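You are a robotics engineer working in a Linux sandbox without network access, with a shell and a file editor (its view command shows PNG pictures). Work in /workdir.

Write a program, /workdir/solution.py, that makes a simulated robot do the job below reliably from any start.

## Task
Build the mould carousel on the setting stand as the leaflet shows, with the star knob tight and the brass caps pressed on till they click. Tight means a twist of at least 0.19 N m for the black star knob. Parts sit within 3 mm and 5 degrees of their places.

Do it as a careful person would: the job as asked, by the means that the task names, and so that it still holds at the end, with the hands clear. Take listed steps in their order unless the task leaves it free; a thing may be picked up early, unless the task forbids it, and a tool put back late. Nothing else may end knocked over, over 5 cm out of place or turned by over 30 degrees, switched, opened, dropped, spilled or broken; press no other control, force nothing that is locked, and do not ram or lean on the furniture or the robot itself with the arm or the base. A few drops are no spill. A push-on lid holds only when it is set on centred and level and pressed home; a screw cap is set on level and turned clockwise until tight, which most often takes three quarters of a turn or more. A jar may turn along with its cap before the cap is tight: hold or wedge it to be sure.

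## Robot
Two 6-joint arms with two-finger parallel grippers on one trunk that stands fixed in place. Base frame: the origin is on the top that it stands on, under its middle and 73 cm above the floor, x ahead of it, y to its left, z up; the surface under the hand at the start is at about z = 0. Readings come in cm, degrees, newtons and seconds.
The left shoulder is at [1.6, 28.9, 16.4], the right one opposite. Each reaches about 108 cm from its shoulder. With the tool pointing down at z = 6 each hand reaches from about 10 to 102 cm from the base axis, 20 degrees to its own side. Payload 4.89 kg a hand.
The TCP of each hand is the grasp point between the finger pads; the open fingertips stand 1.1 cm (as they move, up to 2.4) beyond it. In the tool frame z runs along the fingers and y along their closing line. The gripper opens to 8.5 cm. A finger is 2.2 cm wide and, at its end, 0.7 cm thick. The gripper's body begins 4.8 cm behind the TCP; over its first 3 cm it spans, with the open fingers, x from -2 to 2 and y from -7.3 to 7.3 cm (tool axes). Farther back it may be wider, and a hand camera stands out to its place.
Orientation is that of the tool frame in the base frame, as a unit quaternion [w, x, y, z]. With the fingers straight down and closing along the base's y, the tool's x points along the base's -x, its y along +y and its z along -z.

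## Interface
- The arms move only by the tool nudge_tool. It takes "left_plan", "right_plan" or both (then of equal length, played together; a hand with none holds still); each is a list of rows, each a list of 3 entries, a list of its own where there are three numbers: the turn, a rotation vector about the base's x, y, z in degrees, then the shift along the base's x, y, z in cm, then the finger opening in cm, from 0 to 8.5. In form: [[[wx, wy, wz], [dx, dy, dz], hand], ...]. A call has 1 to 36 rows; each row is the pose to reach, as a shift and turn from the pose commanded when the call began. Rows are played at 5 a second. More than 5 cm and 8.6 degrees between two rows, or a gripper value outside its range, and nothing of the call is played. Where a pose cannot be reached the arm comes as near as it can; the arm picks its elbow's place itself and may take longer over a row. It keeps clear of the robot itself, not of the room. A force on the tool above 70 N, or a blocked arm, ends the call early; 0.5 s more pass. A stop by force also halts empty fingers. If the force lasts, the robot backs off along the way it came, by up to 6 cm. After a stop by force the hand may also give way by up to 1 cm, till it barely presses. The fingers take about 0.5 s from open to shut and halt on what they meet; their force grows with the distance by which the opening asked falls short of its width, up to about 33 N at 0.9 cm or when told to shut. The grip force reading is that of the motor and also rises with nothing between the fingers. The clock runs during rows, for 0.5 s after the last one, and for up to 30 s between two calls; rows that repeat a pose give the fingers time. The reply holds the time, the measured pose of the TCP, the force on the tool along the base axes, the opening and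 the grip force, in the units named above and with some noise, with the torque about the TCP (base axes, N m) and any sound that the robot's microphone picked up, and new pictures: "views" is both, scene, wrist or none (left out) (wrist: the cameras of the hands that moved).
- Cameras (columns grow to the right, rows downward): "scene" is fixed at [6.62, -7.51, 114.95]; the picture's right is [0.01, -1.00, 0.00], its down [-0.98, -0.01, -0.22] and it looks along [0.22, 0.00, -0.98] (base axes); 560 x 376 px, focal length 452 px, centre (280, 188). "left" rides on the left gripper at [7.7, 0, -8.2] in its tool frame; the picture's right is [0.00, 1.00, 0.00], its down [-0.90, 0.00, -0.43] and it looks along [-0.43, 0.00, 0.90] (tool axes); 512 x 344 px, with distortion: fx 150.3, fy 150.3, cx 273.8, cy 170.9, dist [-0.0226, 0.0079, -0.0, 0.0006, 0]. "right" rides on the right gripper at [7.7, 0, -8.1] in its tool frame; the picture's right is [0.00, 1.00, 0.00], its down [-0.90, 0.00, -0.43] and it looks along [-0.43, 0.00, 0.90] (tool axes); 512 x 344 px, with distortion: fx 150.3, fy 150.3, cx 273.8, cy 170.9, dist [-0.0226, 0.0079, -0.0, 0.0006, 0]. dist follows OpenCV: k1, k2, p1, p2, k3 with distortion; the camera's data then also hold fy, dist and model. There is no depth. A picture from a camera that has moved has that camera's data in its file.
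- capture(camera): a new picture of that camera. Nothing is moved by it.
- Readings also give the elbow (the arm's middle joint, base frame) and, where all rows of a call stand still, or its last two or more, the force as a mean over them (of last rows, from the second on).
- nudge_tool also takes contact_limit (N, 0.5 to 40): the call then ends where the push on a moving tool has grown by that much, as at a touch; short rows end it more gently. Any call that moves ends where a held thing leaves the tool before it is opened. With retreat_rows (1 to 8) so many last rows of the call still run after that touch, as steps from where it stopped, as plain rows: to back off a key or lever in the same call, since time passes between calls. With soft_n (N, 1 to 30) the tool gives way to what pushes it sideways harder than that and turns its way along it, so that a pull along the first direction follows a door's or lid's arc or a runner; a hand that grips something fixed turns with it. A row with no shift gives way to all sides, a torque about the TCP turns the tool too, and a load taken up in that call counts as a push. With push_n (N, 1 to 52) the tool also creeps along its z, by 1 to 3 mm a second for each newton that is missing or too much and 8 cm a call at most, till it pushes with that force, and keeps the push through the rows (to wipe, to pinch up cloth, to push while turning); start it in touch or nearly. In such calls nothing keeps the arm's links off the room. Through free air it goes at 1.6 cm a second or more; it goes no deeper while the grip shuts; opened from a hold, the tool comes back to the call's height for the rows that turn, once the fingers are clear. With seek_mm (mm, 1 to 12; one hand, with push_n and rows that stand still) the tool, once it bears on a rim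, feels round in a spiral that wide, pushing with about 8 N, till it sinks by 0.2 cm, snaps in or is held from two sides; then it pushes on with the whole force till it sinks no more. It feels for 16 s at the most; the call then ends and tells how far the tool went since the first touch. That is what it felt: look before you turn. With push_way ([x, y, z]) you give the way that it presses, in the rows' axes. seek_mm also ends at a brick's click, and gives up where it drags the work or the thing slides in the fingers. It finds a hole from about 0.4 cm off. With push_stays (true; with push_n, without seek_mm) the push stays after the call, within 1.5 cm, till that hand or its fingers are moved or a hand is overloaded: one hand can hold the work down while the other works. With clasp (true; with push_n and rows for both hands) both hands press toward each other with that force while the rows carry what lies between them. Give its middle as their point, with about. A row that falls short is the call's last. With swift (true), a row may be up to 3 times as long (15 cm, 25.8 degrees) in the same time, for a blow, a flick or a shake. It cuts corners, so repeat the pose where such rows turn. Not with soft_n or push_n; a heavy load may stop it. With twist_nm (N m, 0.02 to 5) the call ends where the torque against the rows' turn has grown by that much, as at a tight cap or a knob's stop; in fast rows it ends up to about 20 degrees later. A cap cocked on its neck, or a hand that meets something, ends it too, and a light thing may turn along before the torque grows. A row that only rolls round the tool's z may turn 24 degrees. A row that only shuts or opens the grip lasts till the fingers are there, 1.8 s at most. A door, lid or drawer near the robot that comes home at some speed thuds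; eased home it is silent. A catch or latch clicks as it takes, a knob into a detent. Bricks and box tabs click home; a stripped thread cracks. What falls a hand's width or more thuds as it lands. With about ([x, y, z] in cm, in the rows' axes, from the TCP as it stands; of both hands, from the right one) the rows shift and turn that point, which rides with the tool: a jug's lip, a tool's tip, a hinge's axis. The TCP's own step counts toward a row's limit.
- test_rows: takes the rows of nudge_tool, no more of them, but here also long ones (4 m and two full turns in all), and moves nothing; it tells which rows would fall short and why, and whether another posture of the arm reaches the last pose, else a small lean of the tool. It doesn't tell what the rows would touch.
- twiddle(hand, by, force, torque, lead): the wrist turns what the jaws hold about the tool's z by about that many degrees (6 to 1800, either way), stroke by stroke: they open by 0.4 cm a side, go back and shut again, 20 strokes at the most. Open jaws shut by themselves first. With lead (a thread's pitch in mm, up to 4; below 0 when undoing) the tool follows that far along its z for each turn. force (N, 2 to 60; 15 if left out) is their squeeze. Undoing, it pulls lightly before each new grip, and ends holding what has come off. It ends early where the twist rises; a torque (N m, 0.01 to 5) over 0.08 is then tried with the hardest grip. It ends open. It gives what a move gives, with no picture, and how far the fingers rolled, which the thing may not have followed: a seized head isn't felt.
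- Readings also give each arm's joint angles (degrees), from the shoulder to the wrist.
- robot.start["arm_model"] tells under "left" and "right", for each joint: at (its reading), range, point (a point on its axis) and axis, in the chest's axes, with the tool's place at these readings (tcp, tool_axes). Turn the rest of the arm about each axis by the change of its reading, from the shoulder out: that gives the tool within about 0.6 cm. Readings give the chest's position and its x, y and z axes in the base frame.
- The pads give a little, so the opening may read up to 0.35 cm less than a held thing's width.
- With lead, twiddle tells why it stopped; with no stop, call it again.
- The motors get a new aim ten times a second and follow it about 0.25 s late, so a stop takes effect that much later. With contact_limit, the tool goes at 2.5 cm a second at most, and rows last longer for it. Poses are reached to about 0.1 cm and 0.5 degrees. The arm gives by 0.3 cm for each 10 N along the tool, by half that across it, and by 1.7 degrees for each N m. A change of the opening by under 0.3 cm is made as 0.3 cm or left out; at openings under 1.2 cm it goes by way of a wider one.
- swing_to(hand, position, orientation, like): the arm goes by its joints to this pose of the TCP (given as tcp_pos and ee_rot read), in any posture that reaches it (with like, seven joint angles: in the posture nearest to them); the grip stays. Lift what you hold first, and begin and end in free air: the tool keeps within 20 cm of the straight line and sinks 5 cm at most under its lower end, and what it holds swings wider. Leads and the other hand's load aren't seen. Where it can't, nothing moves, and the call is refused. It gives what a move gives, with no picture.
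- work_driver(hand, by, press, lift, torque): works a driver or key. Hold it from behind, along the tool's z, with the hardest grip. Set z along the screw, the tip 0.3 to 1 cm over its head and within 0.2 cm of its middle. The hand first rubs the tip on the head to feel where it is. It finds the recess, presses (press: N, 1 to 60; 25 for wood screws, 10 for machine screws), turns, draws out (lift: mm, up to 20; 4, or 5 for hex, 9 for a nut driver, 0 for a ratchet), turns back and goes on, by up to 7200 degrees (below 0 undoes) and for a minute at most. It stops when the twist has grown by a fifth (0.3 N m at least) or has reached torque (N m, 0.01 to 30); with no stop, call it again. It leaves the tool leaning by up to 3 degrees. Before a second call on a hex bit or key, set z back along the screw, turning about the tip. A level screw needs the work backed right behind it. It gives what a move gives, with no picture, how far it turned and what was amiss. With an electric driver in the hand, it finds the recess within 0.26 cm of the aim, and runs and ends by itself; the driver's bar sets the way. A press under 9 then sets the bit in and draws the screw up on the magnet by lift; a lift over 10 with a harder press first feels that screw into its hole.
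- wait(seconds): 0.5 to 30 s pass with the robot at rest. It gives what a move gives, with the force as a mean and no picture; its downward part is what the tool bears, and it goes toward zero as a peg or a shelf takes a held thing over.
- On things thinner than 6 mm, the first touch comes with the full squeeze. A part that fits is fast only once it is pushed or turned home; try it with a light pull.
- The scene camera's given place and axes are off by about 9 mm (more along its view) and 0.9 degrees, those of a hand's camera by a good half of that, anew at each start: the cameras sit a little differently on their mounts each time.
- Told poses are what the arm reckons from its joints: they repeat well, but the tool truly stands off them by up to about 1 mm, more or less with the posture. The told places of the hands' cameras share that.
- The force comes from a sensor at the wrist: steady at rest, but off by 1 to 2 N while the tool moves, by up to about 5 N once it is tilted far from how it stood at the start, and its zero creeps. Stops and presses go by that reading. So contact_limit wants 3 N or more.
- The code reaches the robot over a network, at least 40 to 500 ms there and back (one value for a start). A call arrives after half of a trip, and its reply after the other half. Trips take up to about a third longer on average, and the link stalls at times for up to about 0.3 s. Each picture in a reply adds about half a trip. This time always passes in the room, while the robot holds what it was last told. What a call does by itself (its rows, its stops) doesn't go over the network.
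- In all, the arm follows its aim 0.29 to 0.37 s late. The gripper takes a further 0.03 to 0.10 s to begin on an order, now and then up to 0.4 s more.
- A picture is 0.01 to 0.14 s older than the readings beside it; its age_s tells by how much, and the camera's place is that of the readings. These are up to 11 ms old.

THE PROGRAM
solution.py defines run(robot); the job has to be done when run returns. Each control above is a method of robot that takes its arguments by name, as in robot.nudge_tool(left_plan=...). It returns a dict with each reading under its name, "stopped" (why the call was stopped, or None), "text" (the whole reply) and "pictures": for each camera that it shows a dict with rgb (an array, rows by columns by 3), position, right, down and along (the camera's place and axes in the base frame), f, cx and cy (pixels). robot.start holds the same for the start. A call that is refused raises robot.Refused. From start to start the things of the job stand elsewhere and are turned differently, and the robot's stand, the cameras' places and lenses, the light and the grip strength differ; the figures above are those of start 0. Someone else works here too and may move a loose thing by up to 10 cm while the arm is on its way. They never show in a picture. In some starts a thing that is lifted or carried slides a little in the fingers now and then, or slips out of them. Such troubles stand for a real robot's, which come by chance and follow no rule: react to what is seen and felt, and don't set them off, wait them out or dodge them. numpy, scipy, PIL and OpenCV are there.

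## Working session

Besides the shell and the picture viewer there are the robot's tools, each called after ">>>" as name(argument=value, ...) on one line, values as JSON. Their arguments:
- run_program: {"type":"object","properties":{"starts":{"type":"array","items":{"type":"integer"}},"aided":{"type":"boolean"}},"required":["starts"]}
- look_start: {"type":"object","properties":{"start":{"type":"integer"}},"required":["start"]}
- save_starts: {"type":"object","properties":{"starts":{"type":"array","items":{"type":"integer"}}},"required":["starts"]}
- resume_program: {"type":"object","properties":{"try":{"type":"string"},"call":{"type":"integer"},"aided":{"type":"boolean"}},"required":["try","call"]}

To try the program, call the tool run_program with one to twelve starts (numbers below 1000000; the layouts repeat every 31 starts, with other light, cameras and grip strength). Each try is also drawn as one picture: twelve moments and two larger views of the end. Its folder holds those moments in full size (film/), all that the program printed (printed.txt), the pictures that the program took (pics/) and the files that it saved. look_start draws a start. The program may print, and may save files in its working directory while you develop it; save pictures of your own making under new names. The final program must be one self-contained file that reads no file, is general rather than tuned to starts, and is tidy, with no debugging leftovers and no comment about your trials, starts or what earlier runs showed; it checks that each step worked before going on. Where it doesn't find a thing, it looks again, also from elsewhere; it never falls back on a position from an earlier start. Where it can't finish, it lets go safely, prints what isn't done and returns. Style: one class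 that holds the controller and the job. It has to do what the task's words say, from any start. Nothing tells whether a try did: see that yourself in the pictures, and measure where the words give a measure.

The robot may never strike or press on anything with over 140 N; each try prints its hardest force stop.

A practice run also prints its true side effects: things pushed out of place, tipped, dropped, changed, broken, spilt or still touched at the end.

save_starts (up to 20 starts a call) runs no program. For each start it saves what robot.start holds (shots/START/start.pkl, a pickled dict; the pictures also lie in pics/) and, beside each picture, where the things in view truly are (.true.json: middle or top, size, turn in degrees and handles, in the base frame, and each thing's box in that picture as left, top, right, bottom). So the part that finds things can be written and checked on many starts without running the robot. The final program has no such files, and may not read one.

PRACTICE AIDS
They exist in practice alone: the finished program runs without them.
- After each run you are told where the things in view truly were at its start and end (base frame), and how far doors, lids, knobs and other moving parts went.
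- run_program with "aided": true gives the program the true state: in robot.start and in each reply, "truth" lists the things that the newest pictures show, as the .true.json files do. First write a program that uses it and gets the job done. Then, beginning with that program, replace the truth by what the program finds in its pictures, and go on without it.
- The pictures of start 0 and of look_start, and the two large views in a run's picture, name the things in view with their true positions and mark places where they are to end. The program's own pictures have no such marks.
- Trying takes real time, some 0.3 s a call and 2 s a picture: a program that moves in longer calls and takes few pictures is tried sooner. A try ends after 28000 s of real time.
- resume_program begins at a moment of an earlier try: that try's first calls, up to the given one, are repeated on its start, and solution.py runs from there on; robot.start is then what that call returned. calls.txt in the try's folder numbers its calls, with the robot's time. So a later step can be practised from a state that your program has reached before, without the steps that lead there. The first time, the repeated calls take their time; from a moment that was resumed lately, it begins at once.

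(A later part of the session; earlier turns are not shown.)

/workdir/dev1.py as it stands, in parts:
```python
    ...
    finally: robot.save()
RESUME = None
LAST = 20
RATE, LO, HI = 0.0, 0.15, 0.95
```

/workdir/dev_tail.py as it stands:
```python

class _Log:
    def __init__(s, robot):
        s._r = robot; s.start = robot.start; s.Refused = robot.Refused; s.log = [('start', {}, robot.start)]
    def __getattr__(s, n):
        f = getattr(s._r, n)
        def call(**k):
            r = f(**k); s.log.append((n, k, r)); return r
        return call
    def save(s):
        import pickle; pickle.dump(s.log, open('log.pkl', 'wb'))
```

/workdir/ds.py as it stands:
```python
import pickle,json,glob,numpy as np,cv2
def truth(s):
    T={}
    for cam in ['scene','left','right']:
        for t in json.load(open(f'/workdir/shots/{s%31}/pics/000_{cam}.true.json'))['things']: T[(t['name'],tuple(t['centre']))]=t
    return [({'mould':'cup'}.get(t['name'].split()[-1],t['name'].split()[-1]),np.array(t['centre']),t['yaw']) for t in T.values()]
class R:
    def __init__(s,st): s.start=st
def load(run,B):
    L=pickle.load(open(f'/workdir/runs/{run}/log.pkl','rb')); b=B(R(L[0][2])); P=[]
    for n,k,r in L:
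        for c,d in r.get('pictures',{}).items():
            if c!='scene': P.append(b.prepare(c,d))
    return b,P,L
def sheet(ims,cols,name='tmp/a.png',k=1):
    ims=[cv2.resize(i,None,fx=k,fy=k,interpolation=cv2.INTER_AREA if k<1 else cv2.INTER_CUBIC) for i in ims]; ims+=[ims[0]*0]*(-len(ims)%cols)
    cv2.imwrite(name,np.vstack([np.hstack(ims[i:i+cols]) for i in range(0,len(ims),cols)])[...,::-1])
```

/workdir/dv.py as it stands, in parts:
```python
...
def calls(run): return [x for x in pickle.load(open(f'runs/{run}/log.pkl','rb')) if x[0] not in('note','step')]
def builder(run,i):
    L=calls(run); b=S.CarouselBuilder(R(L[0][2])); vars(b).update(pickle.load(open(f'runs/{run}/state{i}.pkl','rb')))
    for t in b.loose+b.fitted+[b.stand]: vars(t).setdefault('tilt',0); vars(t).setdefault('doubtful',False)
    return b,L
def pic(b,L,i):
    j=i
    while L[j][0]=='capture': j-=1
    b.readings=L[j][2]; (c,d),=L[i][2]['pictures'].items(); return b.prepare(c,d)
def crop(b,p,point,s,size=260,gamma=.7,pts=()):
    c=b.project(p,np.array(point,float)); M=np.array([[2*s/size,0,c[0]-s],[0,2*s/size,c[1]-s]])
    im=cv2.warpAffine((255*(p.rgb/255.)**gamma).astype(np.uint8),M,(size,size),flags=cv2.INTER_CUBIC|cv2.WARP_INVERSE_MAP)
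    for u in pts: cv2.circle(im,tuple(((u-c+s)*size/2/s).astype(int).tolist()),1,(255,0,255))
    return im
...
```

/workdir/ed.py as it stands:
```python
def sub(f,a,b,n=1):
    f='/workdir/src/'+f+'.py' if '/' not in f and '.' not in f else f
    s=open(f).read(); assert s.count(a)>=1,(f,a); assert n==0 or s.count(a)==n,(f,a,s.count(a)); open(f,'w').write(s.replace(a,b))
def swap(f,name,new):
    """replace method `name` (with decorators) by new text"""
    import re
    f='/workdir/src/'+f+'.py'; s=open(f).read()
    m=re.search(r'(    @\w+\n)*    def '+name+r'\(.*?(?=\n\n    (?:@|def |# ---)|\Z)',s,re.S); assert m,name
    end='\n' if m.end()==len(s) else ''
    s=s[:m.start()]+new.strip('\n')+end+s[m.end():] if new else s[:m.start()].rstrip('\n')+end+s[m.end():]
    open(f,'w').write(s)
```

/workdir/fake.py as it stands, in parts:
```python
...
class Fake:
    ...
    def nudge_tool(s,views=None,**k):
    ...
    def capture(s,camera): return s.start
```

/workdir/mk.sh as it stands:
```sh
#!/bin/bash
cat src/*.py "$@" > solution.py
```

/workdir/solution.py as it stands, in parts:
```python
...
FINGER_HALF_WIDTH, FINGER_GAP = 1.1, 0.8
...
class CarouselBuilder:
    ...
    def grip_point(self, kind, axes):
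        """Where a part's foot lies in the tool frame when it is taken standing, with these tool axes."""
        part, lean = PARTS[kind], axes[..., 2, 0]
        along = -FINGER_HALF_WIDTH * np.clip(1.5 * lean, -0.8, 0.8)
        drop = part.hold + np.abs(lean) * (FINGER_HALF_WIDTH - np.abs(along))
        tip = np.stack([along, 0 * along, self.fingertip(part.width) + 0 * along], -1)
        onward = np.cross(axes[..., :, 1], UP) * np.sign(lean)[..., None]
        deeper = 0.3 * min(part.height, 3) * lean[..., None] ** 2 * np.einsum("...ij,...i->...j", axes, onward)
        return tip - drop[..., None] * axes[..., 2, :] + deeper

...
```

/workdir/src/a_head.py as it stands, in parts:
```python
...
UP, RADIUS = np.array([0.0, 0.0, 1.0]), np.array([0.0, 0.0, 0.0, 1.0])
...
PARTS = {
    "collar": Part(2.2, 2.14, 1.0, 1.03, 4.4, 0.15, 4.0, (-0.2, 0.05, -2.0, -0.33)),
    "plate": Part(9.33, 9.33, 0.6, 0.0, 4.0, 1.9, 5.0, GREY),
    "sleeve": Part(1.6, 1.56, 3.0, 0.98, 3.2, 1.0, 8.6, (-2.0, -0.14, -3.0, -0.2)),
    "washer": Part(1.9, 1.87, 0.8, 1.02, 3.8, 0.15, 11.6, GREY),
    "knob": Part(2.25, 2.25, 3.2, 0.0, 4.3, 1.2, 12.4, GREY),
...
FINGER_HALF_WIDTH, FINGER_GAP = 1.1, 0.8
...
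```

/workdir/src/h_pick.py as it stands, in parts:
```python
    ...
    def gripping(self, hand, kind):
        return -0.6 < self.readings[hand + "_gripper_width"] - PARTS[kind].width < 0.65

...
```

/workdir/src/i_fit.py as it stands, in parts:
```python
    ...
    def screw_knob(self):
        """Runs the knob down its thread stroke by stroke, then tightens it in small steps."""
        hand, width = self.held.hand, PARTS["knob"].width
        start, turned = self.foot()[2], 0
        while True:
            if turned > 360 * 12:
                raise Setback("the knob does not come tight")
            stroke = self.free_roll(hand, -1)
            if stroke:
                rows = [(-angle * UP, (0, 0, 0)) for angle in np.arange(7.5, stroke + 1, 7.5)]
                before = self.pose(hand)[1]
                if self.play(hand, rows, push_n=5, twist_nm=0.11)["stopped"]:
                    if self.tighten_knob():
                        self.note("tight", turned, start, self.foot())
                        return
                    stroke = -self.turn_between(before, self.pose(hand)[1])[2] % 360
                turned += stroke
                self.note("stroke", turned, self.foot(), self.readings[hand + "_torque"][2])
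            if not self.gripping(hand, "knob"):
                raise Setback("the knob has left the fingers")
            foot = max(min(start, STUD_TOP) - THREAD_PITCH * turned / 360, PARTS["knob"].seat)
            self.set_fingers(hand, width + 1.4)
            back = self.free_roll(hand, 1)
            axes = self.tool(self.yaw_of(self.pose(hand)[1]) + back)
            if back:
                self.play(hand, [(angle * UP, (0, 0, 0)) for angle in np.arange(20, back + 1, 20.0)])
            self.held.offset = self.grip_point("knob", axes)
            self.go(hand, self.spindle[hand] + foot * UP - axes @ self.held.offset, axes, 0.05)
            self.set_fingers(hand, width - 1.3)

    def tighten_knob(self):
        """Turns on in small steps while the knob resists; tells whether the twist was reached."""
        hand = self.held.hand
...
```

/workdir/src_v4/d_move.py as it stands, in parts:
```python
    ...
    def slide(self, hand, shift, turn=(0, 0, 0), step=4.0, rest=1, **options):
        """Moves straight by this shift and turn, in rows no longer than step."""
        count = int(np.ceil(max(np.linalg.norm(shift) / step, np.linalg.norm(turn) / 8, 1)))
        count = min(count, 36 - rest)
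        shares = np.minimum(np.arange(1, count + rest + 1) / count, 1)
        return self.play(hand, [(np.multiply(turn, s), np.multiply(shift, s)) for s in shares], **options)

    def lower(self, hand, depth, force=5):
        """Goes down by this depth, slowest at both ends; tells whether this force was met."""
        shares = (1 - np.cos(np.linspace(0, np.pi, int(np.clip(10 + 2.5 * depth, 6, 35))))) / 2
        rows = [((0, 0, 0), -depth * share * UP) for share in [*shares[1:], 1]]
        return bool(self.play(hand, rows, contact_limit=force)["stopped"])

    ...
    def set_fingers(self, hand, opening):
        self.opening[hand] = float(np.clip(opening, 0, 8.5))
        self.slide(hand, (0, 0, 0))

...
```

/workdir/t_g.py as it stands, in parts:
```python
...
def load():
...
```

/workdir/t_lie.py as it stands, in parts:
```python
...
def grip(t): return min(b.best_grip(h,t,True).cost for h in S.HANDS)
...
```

```bash
cd /workdir && ls shots | tr '\n' ' '; ls shots/26 shots/26/pics; cat > t_w2.py <<'E'
from dv import *
import json,glob
from scipy.spatial.transform import Rotation
for run,i in (('043_start150',164),('043_start153',157),('030_start107',123),('030_start91',155),('043_start151',173)):
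    s=int(run.split('start')[1])%31
    T=[]
    for f in glob.glob(f'shots/{s}/**/*.true.json',recursive=True):
        j=json.load(open(f)); j=j if isinstance(j,list) else j.get('things',j)
        T+=[t for t in j if 'washer' in t['name']]
    L=calls(run); r=L[i][2]; q=r['right_ee_rot']; A=Rotation.from_quat([*q[1:],q[0]]).as_matrix(); tcp=np.array(r['right_tcp_pos'])
    print(run,tcp,A.round(2).tolist(),r['right_joint angles']); 
    for t in T[:3]: print('   ',{k:v for k,v in t.items() if k!='box'})
E
python3 t_w2.py
```

```text
0 1 10 11 12 13 14 15 16 17 18 19 2 20 21 22 23 24 25 26 27 28 29 3 30 4 5 6 7 8 9 shots/26:
pics
start.pkl

shots/26/pics:
000_left.json
000_left.png
000_left.true.json
000_right.json
000_right.png
000_right.true.json
000_scene.json
000_scene.png
000_scene.true.json
043_start150 [58.49 32.54  2.64] [[-0.68, -0.71, 0.18], [-0.69, 0.7, 0.18], [-0.26, -0.0, -0.97]] [46.5, 61.5, 0.0, 48.3, 124.9, 90.3, 1.1]
    {'name': 'clamp washer', 'centre': [58.8, 32.8, 0.4], 'size': [3.8, 3.8, 0.8], 'yaw': -141.0, 'tilt': 0, 'foot_top_z': [0.0, 0.8]}
    {'name': 'clamp washer', 'centre': [58.8, 32.8, 0.4], 'size': [3.8, 3.8, 0.8], 'yaw': -141.0, 'tilt': 0, 'foot_top_z': [0.0, 0.8]}
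    {'name': 'clamp washer', 'centre': [58.8, 32.8, 0.4], 'size': [3.8, 3.8, 0.8], 'yaw': -141.0, 'tilt': 0, 'foot_top_z': [0.0, 0.8]}
043_start153 [59.16 31.48  2.67] [[-0.68, -0.71, 0.19], [-0.68, 0.71, 0.18], [-0.26, -0.0, -0.97]] [45.7, 60.6, 0.0, 50.0, 125.9, 90.2, 0.8]
    {'name': 'clamp washer', 'centre': [59.3, 31.6, 0.4], 'size': [3.8, 3.8, 0.8], 'yaw': 82.0, 'tilt': 0, 'foot_top_z': [0.0, 0.8]}
    {'name': 'clamp washer', 'centre': [59.3, 31.6, 0.4], 'size': [3.8, 3.8, 0.8], 'yaw': 82.0, 'tilt': 0, 'foot_top_z': [0.0, 0.8]}
    {'name': 'clamp washer', 'centre': [59.3, 31.6, 0.4], 'size': [3.8, 3.8, 0.8], 'yaw': 82.0, 'tilt': 0, 'foot_top_z': [0.0, 0.8]}
030_start107 [59.74 28.02  2.66] [[-0.68, 0.71, 0.18], [0.68, 0.71, -0.18], [-0.26, -0.0, -0.97]] [47.9, 68.5, 0.0, 30.0, 97.7, 105.0, 92.9]
    {'name': 'clamp washer', 'centre': [59.9, 27.8, 0.4], 'size': [3.8, 3.8, 0.8], 'yaw': 138.0, 'tilt': 0, 'foot_top_z': [0.0, 0.8]}
    {'name': 'clamp washer', 'centre': [59.9, 27.8, 0.4], 'size': [3.8, 3.8, 0.8], 'yaw': 138.0, 'tilt': 0, 'foot_top_z': [0.0, 0.8]}
    {'name': 'clamp washer', 'centre': [59.9, 27.8, 0.4], 'size': [3.8, 3.8, 0.8], 'yaw': 138.0, 'tilt': 0, 'foot_top_z': [0.0, 0.8]}
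030_start91 [59.16 31.36  2.71] [[-0.68, -0.71, 0.18], [-0.68, 0.71, 0.19], [-0.26, 0.01, -0.97]] [45.5, 60.5, 0.0, 50.1, 125.6, 89.9, 0.6]
    {'name': 'clamp washer', 'centre': [59.3, 31.6, 0.4], 'size': [3.8, 3.8, 0.8], 'yaw': 82.0, 'tilt': 0, 'foot_top_z': [0.0, 0.8]}
    {'name': 'clamp washer', 'centre': [59.3, 31.6, 0.4], 'size': [3.8, 3.8, 0.8], 'yaw': 82.0, 'tilt': 0, 'foot_top_z': [0.0, 0.8]}
    {'name': 'clamp washer', 'centre': [59.3, 31.6, 0.4], 'size': [3.8, 3.8, 0.8], 'yaw': 82.0, 'tilt': 0, 'foot_top_z': [0.0, 0.8]}
043_start151 [62.91 29.36  2.73] [[-0.87, -0.0, 0.5], [-0.0, 1.0, 0.0], [-0.5, -0.0, -0.87]] [48.7, 63.0, 0.0, 50.3, 134.1, 111.9, 44.6]
    {'name': 'clamp washer', 'centre': [63.4, 29.4, 0.4], 'size': [3.8, 3.8, 0.8], 'yaw': 117.0, 'tilt': 0, 'foot_top_z': [0.0, 0.8]}
    {'name': 'clamp washer', 'centre': [63.4, 29.4, 0.4], 'size': [3.8, 3.8, 0.8], 'yaw': 117.0, 'tilt': 0, 'foot_top_z': [0.0, 0.8]}
    {'name': 'clamp washer', 'centre': [63.4, 29.4, 0.4], 'size': [3.8, 3.8, 0.8], 'yaw': 117.0, 'tilt': 0, 'foot_top_z': [0.0, 0.8]}
```

```bash
cd /workdir && cat > tmp/p.py <<'E'
import sys; sys.path.insert(0,'/workdir')
from ed import *
sub('h_pick','''        along = -FINGER_HALF_WIDTH * np.clip(1.5 * lean, -0.8, 0.8)
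        drop = part.hold + np.abs(lean) * (FINGER_HALF_WIDTH - np.abs(along))
''','''        along = -FINGER_HALF_WIDTH * np.clip(2 * lean, -0.75, 0.75)
        drop = part.hold + np.abs(lean) * (FINGER_HALF_WIDTH - np.abs(along)) - np.minimum(np.abs(lean), 0.15)
''')
E
python3 tmp/p.py && ./mk.sh dev1.py dev_tail.py && grep -n "^RATE\|^RESUME\|^LAST" solution.py && sed -i 's/^RESUME = None/RESUME = ("043_start150",3)/; s/^LAST = 20/LAST = 4/' solution.py && python3 lg.py 043_start151 n | grep " s 3"
```

```text
1919:RESUME = None
1920:LAST = 20
1921:RATE, LO, HI = 0.0, 0.15, 0.95
  s 3 ('washer', None) 169
```

>>> resume_program(try="043_start150", call=159)

```text
start 150: the program ran to its end; ended at 495 s after 43 calls; force stops 0; side effects: none; picture: runs/044_start150/film.png
truly, at the start (base frame, cm): bronze thrust collar middle [44.2, 8.9, 0.5], turned 138.0 degrees; carousel plate middle [37.0, 26.7, 3.5], turned 4.0 degrees; red spacer sleeve middle [52.2, 32.4, 1.5], turned -109.0 degrees; clamp washer middle [58.8, 32.8, 0.4], turned -141.0 degrees; blue seat ring middle [37.5, -21.2, 0.5], turned -132.0 degrees; nylon cup mould middle [44.4, -47.1, 2.3], turned -46.0 degrees; blue seat ring middle [48.5, -20.9, 0.5], turned 56.0 degrees; nylon cup mould middle [27.0, 7.0, 2.3], turned -94.0 degrees; blue seat ring middle [32.6, -37.3, 0.5], turned 46.0 degrees; nylon cup mould middle [27.7, -17.1, 2.3], turned 63.0 degrees; blue seat ring middle [19.1, -44.1, 0.5], turned -49.0 degrees; nylon cup mould middle [42.4, -34.4, 2.3], turned 139.0 degrees; blue seat ring middle [33.1, -47.0, 0.5], turned 137.0 degrees; nylon cup mould middle [13.5, -23.4, 2.3], turned -139.0 degrees; brass mould cap middle [35.2, -9.4, 0.7], turned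 44.0 degrees; brass mould cap middle [46.7, -14.0, 0.7], turned -107.0 degrees
truly, at the end (base frame, cm): carousel plate middle [35.7, -1.0, 8.5], turned -17.0 degrees; red spacer sleeve middle [35.8, -1.0, 10.1], turned -117.0 degrees; clamp washer middle [35.7, -1.0, 12.0], turned -138.0 degrees; blue seat ring middle [37.5, -21.2, 0.5], turned -132.0 degrees; nylon cup mould middle [44.4, -47.1, 2.3], turned -46.0 degrees; blue seat ring middle [48.5, -20.9, 0.5], turned 56.0 degrees; nylon cup mould middle [23.1, 12.1, 2.3], turned -79.0 degrees; blue seat ring middle [32.6, -37.3, 0.5], turned 46.0 degrees; nylon cup mould middle [27.7, -17.1, 2.3], turned 63.0 degrees; blue seat ring middle [19.1, -44.1, 0.5], turned -49.0 degrees; nylon cup mould middle [42.4, -34.4, 2.3], turned 139.0 degrees; blue seat ring middle [33.1, -47.0, 0.5], turned 137.0 degrees; nylon cup mould middle [13.5, -23.4, 2.3], turned -139.0 degrees; brass mould cap middle [14.0, -9.0, 0.7], turned 54.0 degrees; brass mould cap middle [46.7, -14.0, 0.7], turned -107.0 degrees; brass mould cap middle [16.9, -2.9, 0.7], turned 119.0 degrees
The carousel is built: the knob is tight and all five caps are pressed on.
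```

```bash
cd /workdir && python3 lg.py 044_start150 a 0:20 | cut -c1-170; sed -i 's/^RESUME = .*/RESUME = ("043_start151",3)/' solution.py
```

```text
  s 3 ('washer', None) 0
1 396s r nudg 13 {} [58.75 32.84  6.63] [0. 0. 0.] [0.   0.   0.01] 5.35 
3 398s r nudg 2 {} [58.66 32.64  6.71] [ 0.4 -0.1 -0.2] [0.03 0.06 0.02] 5.35 
4 403s r nudg 20 {'contact_limit': 5} [58.62 32.62  2.44] [ 0.   0.2 -0.5] [ 0.   -0.01  0.01] 5.35 
5 405s r nudg 2 {} [58.7  32.73  3.09] [ 0.7 -0.6  1.1] [0.06 0.02 0.02] 2.44  2 : the held thing left the tool
6 406s r nudg 2 {} [58.66 32.74  3.04] [0.  0.2 0. ] [-0.03  0.02  0.  ] 5.45 
7 408s r nudg 3 {} [58.67 32.71  7.2 ] [ 0.6  0.3 -0.8] [0.   0.07 0.01] 5.45 
  n SETBACK the fingers did not close on the washer
8 415s r nudg 32 {} [ 13.44 -28.59  68.46] [0.2 0.6 0. ] [-0.08  0.02 -0.02] 5.45 
9 420s l nudg 20 {} [56.03 32.29 25.06] [-0.7  0.5  0.1] [-0.09 -0.11  0.02] 8.51 
10 422s l nudg 7 {} [53.65 32.74  9.37] [-0.4  0.5  0.5] [-0.08 -0.05  0.02] 8.51 
12 427s l nudg 17 {} [58.66 27.6   9.28] [-0.6  0.9  0.1] [-0.13 -0.09  0.02] 8.51 
14 432s l nudg 21 {} [53.63 32.77  9.34] [-0.2  0.5 -0.1] [-0.1  -0.03  0.03] 8.51 
  n examined washer [58.28 33.57  0.  ] -0.0 0 3 3 [2.8  1.22]
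16 440s l nudg 20 {} [54.98 33.47  9.76] [0.1 0.6 0.1] [-0.11  0.    0.01] 5.45 
17 443s l nudg 12 {} [58.27 33.19  6.67] [0.7 0.5 0. ] [-0.05  0.08  0.09] 5.45 
19 448s l nudg 20 {'contact_limit': 5} [58.3  33.18  2.49] [0.4 0.5 0.4] [-0.12  0.04  0.07] 5.45 
20 450s l nudg 2 {} [58.3  33.17  2.51] [0.5 0.2 1. ] [-0.1   0.05  0.07] 3.7 
```

>>> resume_program(try="043_start151", call=169)

```text
start 151: the program ran to its end; ended at 536 s after 30 calls; force stops 0; side effects: none; picture: runs/045_start151/film.png
truly, at the start (base frame, cm): bronze thrust collar middle [50.2, 12.2, 0.5], turned -87.0 degrees; carousel plate middle [34.2, 24.3, 3.5], turned 106.0 degrees; red spacer sleeve middle [49.7, 29.1, 1.5], turned 30.0 degrees; clamp washer middle [63.4, 29.4, 0.4], turned 117.0 degrees; blue seat ring middle [46.6, -7.4, 0.5], turned 70.0 degrees; nylon cup mould middle [18.9, -37.1, 2.3], turned 83.0 degrees; blue seat ring middle [12.1, -10.5, 0.5], turned -126.0 degrees; nylon cup mould middle [16.2, 0.2, 2.3], turned 171.0 degrees; blue seat ring middle [39.0, -37.4, 0.5], turned 127.0 degrees; nylon cup mould middle [47.7, -39.5, 2.3], turned 160.0 degrees; blue seat ring middle [34.1, -12.1, 0.5], turned -94.0 degrees; nylon cup mould middle [55.4, -33.2, 2.3], turned 43.0 degrees; blue seat ring middle [30.2, -49.3, 0.5], turned 37.0 degrees; nylon cup mould middle [26.4, -16.2, 2.3], turned -56.0 degrees; brass mould cap middle [27.4, -32.9, 0.7], turned 171.0 degrees; brass mould cap middle [40.6, -27.5, 0.7], turned -94.0 degrees
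truly, at the end (base frame, cm): bronze thrust collar middle [35.7, -1.0, 4.5], turned -48.0 degrees; carousel plate middle [35.7, -1.0, 8.5], turned 126.0 degrees; red spacer sleeve middle [35.7, -1.0, 10.1], turned -101.0 degrees; clamp washer middle [35.7, -1.0, 12.0], turned 150.0 degrees; blue seat ring middle [38.1, -17.8, 0.5], turned 21.0 degrees; nylon cup mould middle [18.9, -37.1, 2.3], turned 83.0 degrees; blue seat ring middle [12.1, -10.5, 0.5], turned -126.0 degrees; nylon cup mould middle [16.2, 0.2, 2.3], turned 171.0 degrees; blue seat ring middle [39.0, -37.4, 0.5], turned 127.0 degrees; nylon cup mould middle [47.7, -39.5, 2.3], turned 160.0 degrees; blue seat ring middle [20.0, -8.8, 0.5], turned -144.0 degrees; nylon cup mould middle [55.4, -33.2, 2.3], turned 43.0 degrees; blue seat ring middle [30.2, -49.3, 0.5], turned 37.0 degrees; nylon cup mould middle [26.4, -16.2, 2.3], turned -56.0 degrees; brass mould cap middle [27.4, -32.9, 0.7], turned 171.0 degrees; brass mould cap middle [40.6, -27.5, 0.7], turned -94.0 degrees
The carousel is built: the knob is tight and all five caps are pressed on.
```

```bash
cd /workdir && python3 lg.py 045_start151 a 0:12 | cut -c1-170; sed -n '160,168p' runs/044_start150/calls.txt | cut -c1-200; cp solution.py tmp/sol_keep.py; cat > solution.py <<'E'
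import numpy as np, pickle
def run(robot):
    out=[]
    r=robot.capture(camera='right'); out.append(r['pictures']['right']['rgb'])
    for w in (4.9,4.5,4.1,3.7,3.3,2.9,2.5):
        r=robot.nudge_tool(right_plan=[[[0,0,0],[0,0,0],w]]*2,views='wrist')
        out.append(r['pictures']['right']['rgb'])
        print(w,r['right_tcp_pos'],r['right_ee_rot'],r['right_ft_force'],r['right_torque'],r['right_gripper_width'],r['right_grip_force'],r['stopped'])
    pickle.dump(out,open('o.pkl','wb'))
E
```

```text
  s 3 ('washer', None) 0
1 472s r nudg 14 {} [63.1  29.33  6.61] [-1.4  0.1 -0.5] [-0.07 -0.19 -0.04] 5.42 
3 474s r nudg 2 {} [62.91 29.46  6.71] [-2.  -0.8 -0.9] [ 0.05 -0.3   0.02] 5.42 
4 479s r nudg 20 {'contact_limit': 5} [62.93 29.48  2.56] [-1.  -0.2 -0.3] [-0.03 -0.13 -0.01] 5.42 
5 481s r nudg 2 {} [62.92 29.48  2.59] [-1.5 -0.3  0.1] [-0.04 -0.24  0.02] 3.81 
7 484s r nudg 4 {} [62.89 29.45  6.68] [-1.3 -0.3 -1.6] [-0.01 -0.22  0.  ] 3.81 
8 486s r nudg 7 {} [55.91 30.05  6.76] [-0.2 -1.7 -0.7] [ 0.2  -0.05  0.07] 3.81 
9 491s r nudg 20 {'contact_limit': 5} [55.9  30.16  2.57] [-0.6 -1.5  2.3] [ 0.16 -0.19  0.04] 3.81 
10 493s r nudg 2 {} [55.83 30.1   2.48] [-0.9 -1.9 -0.1] [ 0.21 -0.13  0.05] 4.97 
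11 495s r nudg 3 {} [55.89 30.11  6.6 ] [-0.8 -1.3 -0.2] [ 0.13 -0.12  0.  ] 4.97 
12 497s r nudg 5 {} [56.06 30.29  6.61] [0.  0.1 0.5] [ 0.   -0.02  0.02] 5.35 
160 395.9 s nudge_tool
161 396.2 s capture
162 398.2 s nudge_tool
163 402.9 s nudge_tool
164 404.8 s nudge_tool
165 406.2 s nudge_tool
166 407.6 s nudge_tool
167 415.2 s nudge_tool
168 420.1 s nudge_tool
```

>>> resume_program(try="044_start150", call=163)

```text
start 150: the program ran to its end; ended at 413 s after 8 calls; force stops 0; side effects: cr washer is still touched; picture: runs/046_start150/film.png
truly, at the start (base frame, cm): bronze thrust collar middle [44.2, 8.9, 0.5], turned 138.0 degrees; carousel plate middle [37.0, 26.7, 3.5], turned 4.0 degrees; red spacer sleeve middle [52.2, 32.4, 1.5], turned -109.0 degrees; clamp washer middle [58.8, 32.8, 0.4], turned -141.0 degrees; blue seat ring middle [37.5, -21.2, 0.5], turned -132.0 degrees; nylon cup mould middle [44.4, -47.1, 2.3], turned -46.0 degrees; blue seat ring middle [48.5, -20.9, 0.5], turned 56.0 degrees; nylon cup mould middle [27.0, 7.0, 2.3], turned -94.0 degrees; blue seat ring middle [32.6, -37.3, 0.5], turned 46.0 degrees; nylon cup mould middle [27.7, -17.1, 2.3], turned 63.0 degrees; blue seat ring middle [19.1, -44.1, 0.5], turned -49.0 degrees; nylon cup mould middle [42.4, -34.4, 2.3], turned 139.0 degrees; blue seat ring middle [33.1, -47.0, 0.5], turned 137.0 degrees; nylon cup mould middle [13.5, -23.4, 2.3], turned -139.0 degrees; brass mould cap middle [35.2, -9.4, 0.7], turned 44.0 degrees; brass mould cap middle [46.7, -14.0, 0.7], turned -107.0 degrees
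truly, at the end (base frame, cm): carousel plate middle [35.7, -1.0, 8.5], turned -17.0 degrees; red spacer sleeve middle [35.8, -1.0, 10.1], turned -117.0 degrees; clamp washer middle [57.9, 33.5, 0.4], turned -136.0 degrees; blue seat ring middle [37.5, -21.2, 0.5], turned -132.0 degrees; nylon cup mould middle [44.4, -47.1, 2.3], turned -46.0 degrees; blue seat ring middle [48.5, -20.9, 0.5], turned 56.0 degrees; nylon cup mould middle [23.1, 12.1, 2.3], turned -79.0 degrees; blue seat ring middle [32.6, -37.3, 0.5], turned 46.0 degrees; nylon cup mould middle [27.7, -17.1, 2.3], turned 63.0 degrees; blue seat ring middle [19.1, -44.1, 0.5], turned -49.0 degrees; nylon cup mould middle [42.4, -34.4, 2.3], turned 139.0 degrees; blue seat ring middle [33.1, -47.0, 0.5], turned 137.0 degrees; brass mould cap middle [14.0, -9.0, 0.7], turned 54.0 degrees; brass mould cap middle [16.9, -2.9, 0.7], turned 119.0 degrees; brass mould cap middle [58.5, -35.2, 0.7], turned 64.0 degrees; brass mould cap middle [20.0, -12.0, 0.7], turned -71.0 degrees
4.9 [58.64, 32.62, 2.45] [0.12, -0.379, 0.916, 0.05] [0.2, -0.1, -0.4] [0.04, 0.02, 0.01] 4.88 0.1 None
4.5 [58.59, 32.69, 2.44] [0.12, -0.379, 0.916, 0.049] [-0.2, 0.1, 0.0] [0.0, -0.02, 0.0] 4.49 0.0 None
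4.1 [58.59, 32.69, 2.44] [0.12, -0.379, 0.916, 0.049] [-0.2, 0.0, 0.0] [0.0, -0.01, 0.01] 4.09 0.0 None
3.7 [58.58, 32.7, 2.46] [0.12, -0.379, 0.916, 0.05] [-0.5, 0.3, 0.4] [0.01, -0.01, 0.0] 3.76 1.9 None
3.3 [58.67, 32.66, 2.9] [0.121, -0.379, 0.916, 0.052] [-0.8, -0.8, 7.3] [0.03, 0.15, 0.02] 3.46 17.2 None
2.9 [58.68, 32.67, 2.9] [0.121, -0.379, 0.916, 0.052] [-0.3, -0.5, 7.9] [0.01, 0.2, 0.01] 3.46 17.1 None
2.5 [58.62, 32.64, 2.68] [0.122, -0.378, 0.916, 0.051] [0.0, -0.6, 1.0] [0.07, 0.01, 0.02] 2.48 0.1 stopped in row 1 (right hand): the held thing left the tool; the commanded pose is now the measured one
```

```bash
cd /workdir && cp tmp/sol_keep.py solution.py && python3 - <<'E'
import pickle,cv2,numpy as np
o=pickle.load(open('runs/046_start150/o.pkl','rb'))
ims=[cv2.resize((255*(im[150:290,190:360]/255.)**.7).astype(np.uint8),None,fx=2.4,fy=2.4,interpolation=cv2.INTER_CUBIC) for im in o]
cv2.imwrite('tmp/v.png',np.vstack([np.hstack(ims[:4]),np.hstack(ims[4:])])[...,::-1])
E
```

```text
(no output)
```

View /workdir/tmp/v.png

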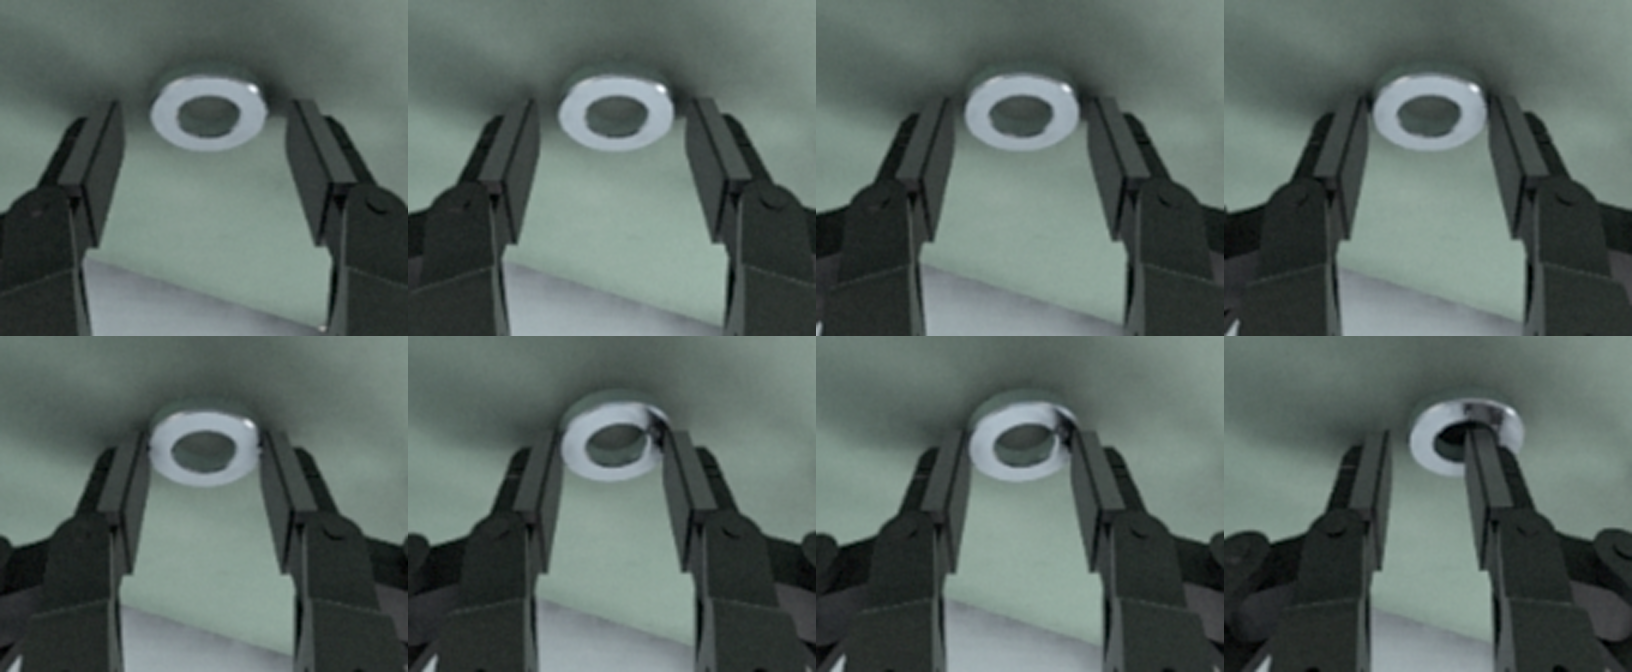

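```bash
cd /workdir && cat > solution.py <<'E'
import numpy as np, pickle
def run(robot):
    def mv(dz,w):
        r=robot.nudge_tool(right_plan=[[[0,0,0],[0,0,dz],w]]*4,views='none')
        print(w,r['right_tcp_pos'],r['right_ft_force'],r['right_torque'],r['right_gripper_width'],r['right_grip_force'],r['stopped'])
    for _ in range(6): mv(-.12,5.4)
    mv(.45,5.4); mv(0,2.5); mv(3,2.5)
E
```

```text
(no output)
```

>>> resume_program(try="044_start150", call=163)

```text
start 150: the program ran to its end; ended at 418 s after 9 calls; force stops 0; side effects: cr washer is still touched; picture: runs/047_start150/film.png
truly, at the start (base frame, cm): bronze thrust collar middle [44.2, 8.9, 0.5], turned 138.0 degrees; carousel plate middle [37.0, 26.7, 3.5], turned 4.0 degrees; red spacer sleeve middle [52.2, 32.4, 1.5], turned -109.0 degrees; clamp washer middle [58.8, 32.8, 0.4], turned -141.0 degrees; blue seat ring middle [37.5, -21.2, 0.5], turned -132.0 degrees; nylon cup mould middle [44.4, -47.1, 2.3], turned -46.0 degrees; blue seat ring middle [48.5, -20.9, 0.5], turned 56.0 degrees; nylon cup mould middle [27.0, 7.0, 2.3], turned -94.0 degrees; blue seat ring middle [32.6, -37.3, 0.5], turned 46.0 degrees; nylon cup mould middle [27.7, -17.1, 2.3], turned 63.0 degrees; blue seat ring middle [19.1, -44.1, 0.5], turned -49.0 degrees; nylon cup mould middle [42.4, -34.4, 2.3], turned 139.0 degrees; blue seat ring middle [33.1, -47.0, 0.5], turned 137.0 degrees; nylon cup mould middle [13.5, -23.4, 2.3], turned -139.0 degrees; brass mould cap middle [35.2, -9.4, 0.7], turned 44.0 degrees; brass mould cap middle [46.7, -14.0, 0.7], turned -107.0 degrees
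truly, at the end (base frame, cm): carousel plate middle [35.7, -1.0, 8.5], turned -17.0 degrees; red spacer sleeve middle [35.8, -1.0, 10.1], turned -117.0 degrees; clamp washer middle [58.9, 32.8, 3.4], turned -142.0 degrees; blue seat ring middle [37.5, -21.2, 0.5], turned -132.0 degrees; nylon cup mould middle [44.4, -47.1, 2.3], turned -46.0 degrees; blue seat ring middle [48.5, -20.9, 0.5], turned 56.0 degrees; nylon cup mould middle [23.1, 12.1, 2.3], turned -79.0 degrees; blue seat ring middle [32.6, -37.3, 0.5], turned 46.0 degrees; nylon cup mould middle [27.7, -17.1, 2.3], turned 63.0 degrees; blue seat ring middle [19.1, -44.1, 0.5], turned -49.0 degrees; nylon cup mould middle [42.4, -34.4, 2.3], turned 139.0 degrees; blue seat ring middle [33.1, -47.0, 0.5], turned 137.0 degrees; brass mould cap middle [14.0, -9.0, 0.7], turned 54.0 degrees; brass mould cap middle [16.9, -2.9, 0.7], turned 119.0 degrees; brass mould cap middle [58.5, -35.2, 0.7], turned 64.0 degrees; brass mould cap middle [20.0, -12.0, 0.7], turned -71.0 degrees
5.4 [58.6, 32.69, 2.33] [-0.4, -0.3, -0.2] [0.06, -0.05, 0.02] 5.35 0.1 None
5.4 [58.6, 32.7, 2.24] [0.2, -0.2, -0.1] [0.07, 0.03, 0.02] 5.35 0.0 None
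5.4 [58.62, 32.73, 2.14] [-0.3, 0.0, -0.2] [0.02, -0.02, 0.0] 5.35 0.0 None
5.4 [58.61, 32.71, 2.06] [-0.1, -0.3, 0.0] [0.04, -0.01, 0.02] 5.35 0.0 None
5.4 [58.61, 32.72, 1.95] [-0.4, 0.4, 2.7] [-0.01, -0.11, 0.01] 5.41 0.1 None
5.4 [58.6, 32.72, 1.95] [-0.5, 0.1, 4.5] [-0.07, -0.06, 0.01] 5.41 0.5 None
5.4 [58.63, 32.66, 2.2] [0.2, -0.5, -0.5] [0.09, 0.03, 0.03] 5.35 0.1 None
2.5 [58.63, 32.66, 2.22] [-0.1, -0.2, -0.3] [0.08, -0.04, 0.01] 3.76 30.4 None
2.5 [58.63, 32.68, 5.23] [0.5, 0.2, -0.9] [-0.03, 0.06, 0.0] 3.76 30.6 None
```

```bash
cd /workdir && cat > tmp/p.py <<'E'
import sys; sys.path.insert(0,'/workdir')
from ed import *
sub('h_pick',''' - np.minimum(np.abs(lean), 0.15)
''',''' - np.minimum(1.2 * np.abs(lean), 0.3)
''')
E
python3 tmp/p.py && ./mk.sh dev1.py dev_tail.py && sed -i 's/^RESUME = None/RESUME = ("043_start150",3)/; s/^LAST = 20/LAST = 4/' solution.py; python3 lg.py 043_start151 n 560:710 | cut -c1-170; python3 lg.py 043_start149 n 345:570 | cut -c1-170
```

```text
  n seen cup right
  s 12 ('cup', 2) 562
  n slip cup 0.2 [0.05 0.   4.41] -0.01
  n aim [0.01 0.08 5.  ] 1.61
  n down [ 0.01 -0.06 -0.11]
  n seen cup right
  s 13 ('cup', 3) 590
  n slip cup -0.05 [-0.01  0.    4.52] 0.05
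  n aim [-0.02  0.04  5.  ] 1.57
  n down [ 0.01 -0.   -0.01]
  n seen cup left
  s 14 ('cup', 4) 616
  n shove cup [47.42  2.9   0.  ] inf left [47.42  2.9   0.  ] [6. 0. 0.] [-4.5  -0.    5.36]
  n SETBACK no room to take the cup
  n examined cup [45.36  1.93  2.29] 25.66 95.5 3 3 [1.01 1.85 1.06]
  n shove cup [47.43  2.92  0.  ] inf left [47.43  2.92  0.  ] [6. 0. 0.] [-4.5  -0.    5.36]
  n SETBACK no room to take the cup
  n examined cup [45.35  1.98  2.29] 25.06 95.5 3 3 [0.95 1.91 1.09]
  n shove cup [47.42  2.95  0.  ] inf left [47.42  2.95  0.  ] [6. 0. 0.] [-4.5  -0.    5.36]
  n SETBACK no room to take the cup
  n examined cup [20.05  8.19  0.  ] -0.0 0 0 3 [0.61 0.52 0.59]
  n SETBACK no loose cup is to be seen
  n shove cup [47.37  3.04  0.  ] inf left [47.37  3.04  0.  ] [6. 0. 0.] [-4.5  -0.    5.36]
  n SETBACK no room to take the cup
  n examined cup [45.3   2.02  2.29] 23.85 95.5 3 3 [1.05 1.97 1.19]
  n shove cup [47.39  2.95  0.  ] inf left [47.39  2.95  0.  ] [6. 0. 0.] [-4.5  -0.    5.36]
  n SETBACK no room to take the cup
  n examined cup [45.33  2.03  2.29] 24.01 95.5 3 3 [1.02 1.97 1.17]
  n examined cup [41.04 18.24  2.29] 40.24 95.5 3 3 [1.02 1.96 1.14]
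  n examined cup [41.08 18.25  0.  ] -0.0 0 3 3 [2.22 1.06 1.23]
  n STAGED cup [ 9.31 13.49  8.99]
  n SETBACK staged drop
  n slip ring -0.02 [0.08 0.   2.23] 0.05
  n aim [ 0.08 -0.08  5.  ] 1.43
  n down [-0.02  0.09  0.02]
  n seen ring right
  s 8 ('ring', 3) 360
  n slip ring -0.15 [-0.03  0.    2.32] 0.04
  n aim [ 0.12 -0.02  5.  ] 2.3
  n down [ 0.03 -0.04  6.37]
  n seek [-0.17  0.01  0.67] gently
  n down [-0.17  0.01 -0.  ]
  n seen ring left
  s 9 ('ring', 4) 381
  n SETBACK no loose ring is to be seen
  n examined ring [47.27 -7.77  0.  ] -0.0 0 1 3 [1.22 0.88]
  n SETBACK no loose ring is to be seen
  n examined ring [47.3  -7.84  0.  ] -0.0 0 1 3 [1.12 0.85]
  n SETBACK no loose ring is to be seen
  n examined ring [47.36 -7.85  0.  ] -0.0 0 2 3 [1.11 0.89]
  n SETBACK the ring is not where it was seen
  n shove ring [47.36 -7.85  0.  ] 8.0 left [47.36 -7.85  0.  ] [-5.74 -8.19  0.  ] [ 2.31 -0.62  6.58]
  n examined cup [ 34.89 -29.84   0.  ] -0.0 0 3 3 [2.51 1.15 1.34]
  n examined ring [ 41.72 -14.58   0.  ] -0.0 0 1 3 [1.12 0.82]
  n examined cap [ 43.91 -16.28   0.  ] -0.0 0 3 3 [1.57 1.35 1.47]
  n SETBACK no loose ring is to be seen
  n examined ring [ 41.64 -14.64   0.  ] -0.0 0 2 3 [1.18 0.84]
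  n slip ring 0.04 [0.25 0.   2.3 ] -0.1
  n aim [ 0.1  -0.01  5.  ] 1.77
  n down [0.   0.03 5.68]
  n down [-0.05  0.12  4.8 ]
  n seek [-0.2   0.18  4.74]
  n seek [0.02 0.17 4.69]
  n slip ring -0.37 [0.25 0.   2.3 ] -0.1
  n aim [ 0.1  -0.12  5.  ] 0.83
  n down [0.01 0.1  5.46]
  n down [-0.02  0.26  4.71]
  n seek [-0.15  0.31  4.65]
  n seek [0.03 0.43 4.57]
  n SETBACK the ring does not slide on
  n slip ring -0.03 [0.02 0.   2.18] -0.02
  n aim [ 0.07 -0.06  5.  ] 0.89
  n down [0.01 0.02 0.02]
```

>>> resume_program(try="043_start150", call=159)

```text
start 150: the program ran to its end; ended at 495 s after 42 calls; force stops 0; side effects: none; picture: runs/048_start150/film.png
truly, at the start (base frame, cm): bronze thrust collar middle [44.2, 8.9, 0.5], turned 138.0 degrees; carousel plate middle [37.0, 26.7, 3.5], turned 4.0 degrees; red spacer sleeve middle [52.2, 32.4, 1.5], turned -109.0 degrees; clamp washer middle [58.8, 32.8, 0.4], turned -141.0 degrees; blue seat ring middle [37.5, -21.2, 0.5], turned -132.0 degrees; nylon cup mould middle [44.4, -47.1, 2.3], turned -46.0 degrees; blue seat ring middle [48.5, -20.9, 0.5], turned 56.0 degrees; nylon cup mould middle [27.0, 7.0, 2.3], turned -94.0 degrees; blue seat ring middle [32.6, -37.3, 0.5], turned 46.0 degrees; nylon cup mould middle [27.7, -17.1, 2.3], turned 63.0 degrees; blue seat ring middle [19.1, -44.1, 0.5], turned -49.0 degrees; nylon cup mould middle [42.4, -34.4, 2.3], turned 139.0 degrees; blue seat ring middle [33.1, -47.0, 0.5], turned 137.0 degrees; nylon cup mould middle [13.5, -23.4, 2.3], turned -139.0 degrees; brass mould cap middle [35.2, -9.4, 0.7], turned 44.0 degrees; brass mould cap middle [46.7, -14.0, 0.7], turned -107.0 degrees
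truly, at the end (base frame, cm): carousel plate middle [35.7, -1.0, 8.5], turned -17.0 degrees; red spacer sleeve middle [35.8, -1.0, 10.1], turned -117.0 degrees; clamp washer middle [35.7, -1.0, 12.0], turned -139.0 degrees; blue seat ring middle [37.5, -21.2, 0.5], turned -132.0 degrees; nylon cup mould middle [44.4, -47.1, 2.3], turned -46.0 degrees; blue seat ring middle [48.5, -20.9, 0.5], turned 56.0 degrees; nylon cup mould middle [23.1, 12.1, 2.3], turned -79.0 degrees; blue seat ring middle [32.6, -37.3, 0.5], turned 46.0 degrees; nylon cup mould middle [27.7, -17.1, 2.3], turned 63.0 degrees; blue seat ring middle [19.1, -44.1, 0.5], turned -49.0 degrees; nylon cup mould middle [42.4, -34.4, 2.3], turned 139.0 degrees; blue seat ring middle [33.1, -47.0, 0.5], turned 137.0 degrees; nylon cup mould middle [13.5, -23.4, 2.3], turned -139.0 degrees; brass mould cap middle [14.0, -9.0, 0.7], turned 54.0 degrees; brass mould cap middle [46.7, -14.0, 0.7], turned -107.0 degrees; brass mould cap middle [16.9, -2.9, 0.7], turned 119.0 degrees
The carousel is built: the knob is tight and all five caps are pressed on.
```

```bash
cd /workdir && python3 lg.py 048_start150 a 0:9 | cut -c1-170; cat > t_x.py <<'E'
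from dv import *
b,L=builder('043_start149',9)
ims=[]
idx=[i for i in range(381,432) if L[i][0]=='capture']
print(idx)
for i in idx[:18]:
    p=pic(b,L,i); im=crop(b,p,[47.3,-7.8,1],45,size=250); cv2.putText(im,str(i),(3,15),0,.5,(255,255,0)); ims.append(im)
while len(ims)%6: ims.append(ims[0]*0)
cv2.imwrite('tmp/v.png',np.vstack([np.hstack(ims[k:k+6]) for k in range(0,len(ims),6)])[...,::-1])
E
python3 t_x.py
```

```text
  s 3 ('washer', None) 0
1 396s r nudg 13 {} [58.7  32.84  6.55] [ 0.5 -0.1  0.4] [0.01 0.07 0.02] 5.35 
3 398s r nudg 2 {} [58.66 32.66  6.44] [ 0.6 -0.5  0.1] [0.07 0.1  0.04] 5.35 
4 403s r nudg 20 {'contact_limit': 5} [58.67 32.63  2.43] [-0.2  0.   0.1] [ 0.   -0.02  0.01] 5.35 
5 405s r nudg 2 {} [58.73 32.66  3.08] [ 0.3 -1.3  2. ] [ 0.11 -0.03  0.02] 2.51  2 : the held thing left the tool
6 407s r nudg 2 {} [58.69 32.69  2.96] [ 0.  -0.4 -0.3] [0.06 0.   0.02] 5.45 
7 408s r nudg 3 {} [58.71 32.71  7.14] [-0.3  0.2 -1. ] [ 0.   -0.06 -0.03] 5.45 
  n SETBACK the fingers did not close on the washer
8 416s r nudg 32 {} [ 13.42 -28.59  68.48] [ 0.1  0.3 -0.1] [-0.05  0.02 -0.01] 5.45 
9 421s l nudg 20 {} [55.99 32.25 25.11] [-0.9  0.7 -0.2] [-0.12 -0.1  -0.01] 8.51 
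[381, 383, 386, 388, 391, 394, 396, 398, 400, 402, 405, 407, 409, 411, 413, 415, 418, 420, 422, 424, 426, 428, 430]
```

View /workdir/tmp/v.png

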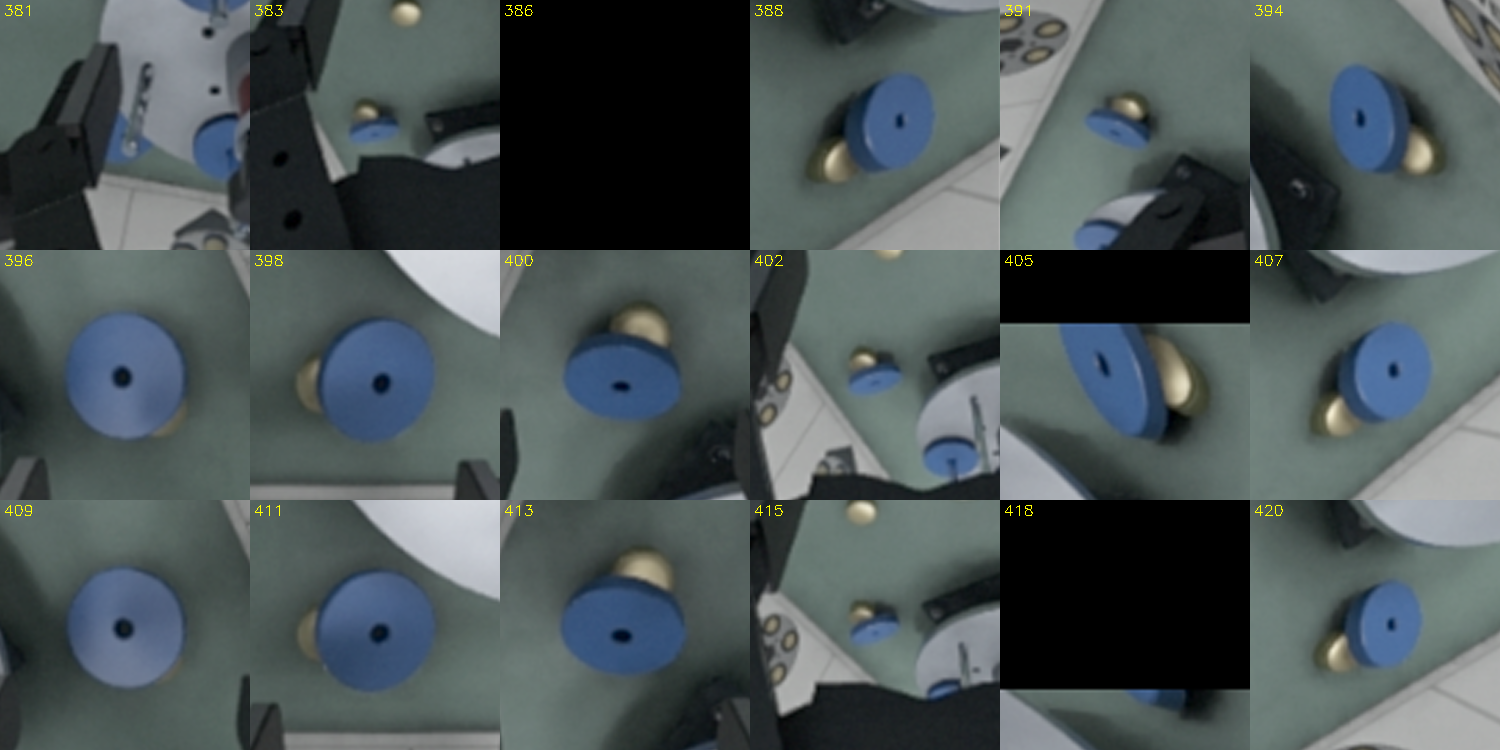

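```bash
cd /workdir && cat > tmp/p.py <<'E'
import sys; sys.path.insert(0,'/workdir')
from ed import *
sub('h_pick',''' - np.minimum(1.2 * np.abs(lean), 0.3)
''','''
''')
sub('h_pick','''        self.set_fingers(hand, width - 1.3)
        if not self.gripping(hand, kind):
            self.set_fingers(hand, width + 2 * FINGER_GAP)
''','''        if grip.pitch and not thing.tilt and PARTS[kind].height <= 1 and self.lower(hand, 0.9, 3):
            # Leaning fingers have little of a flat part's side to hold, so they start from a touch of the table.
            self.slide(hand, 0.3 * UP)
        self.set_fingers(hand, width - 1.3)
        if not self.gripping(hand, kind):
            self.set_fingers(hand, width + 2 * FINGER_GAP)
''')
E
python3 tmp/p.py && ./mk.sh dev1.py dev_tail.py && sed -i 's/^RESUME = None/RESUME = ("043_start150",3)/; s/^LAST = 20/LAST = 4/' solution.py
```

```text
(no output)
```

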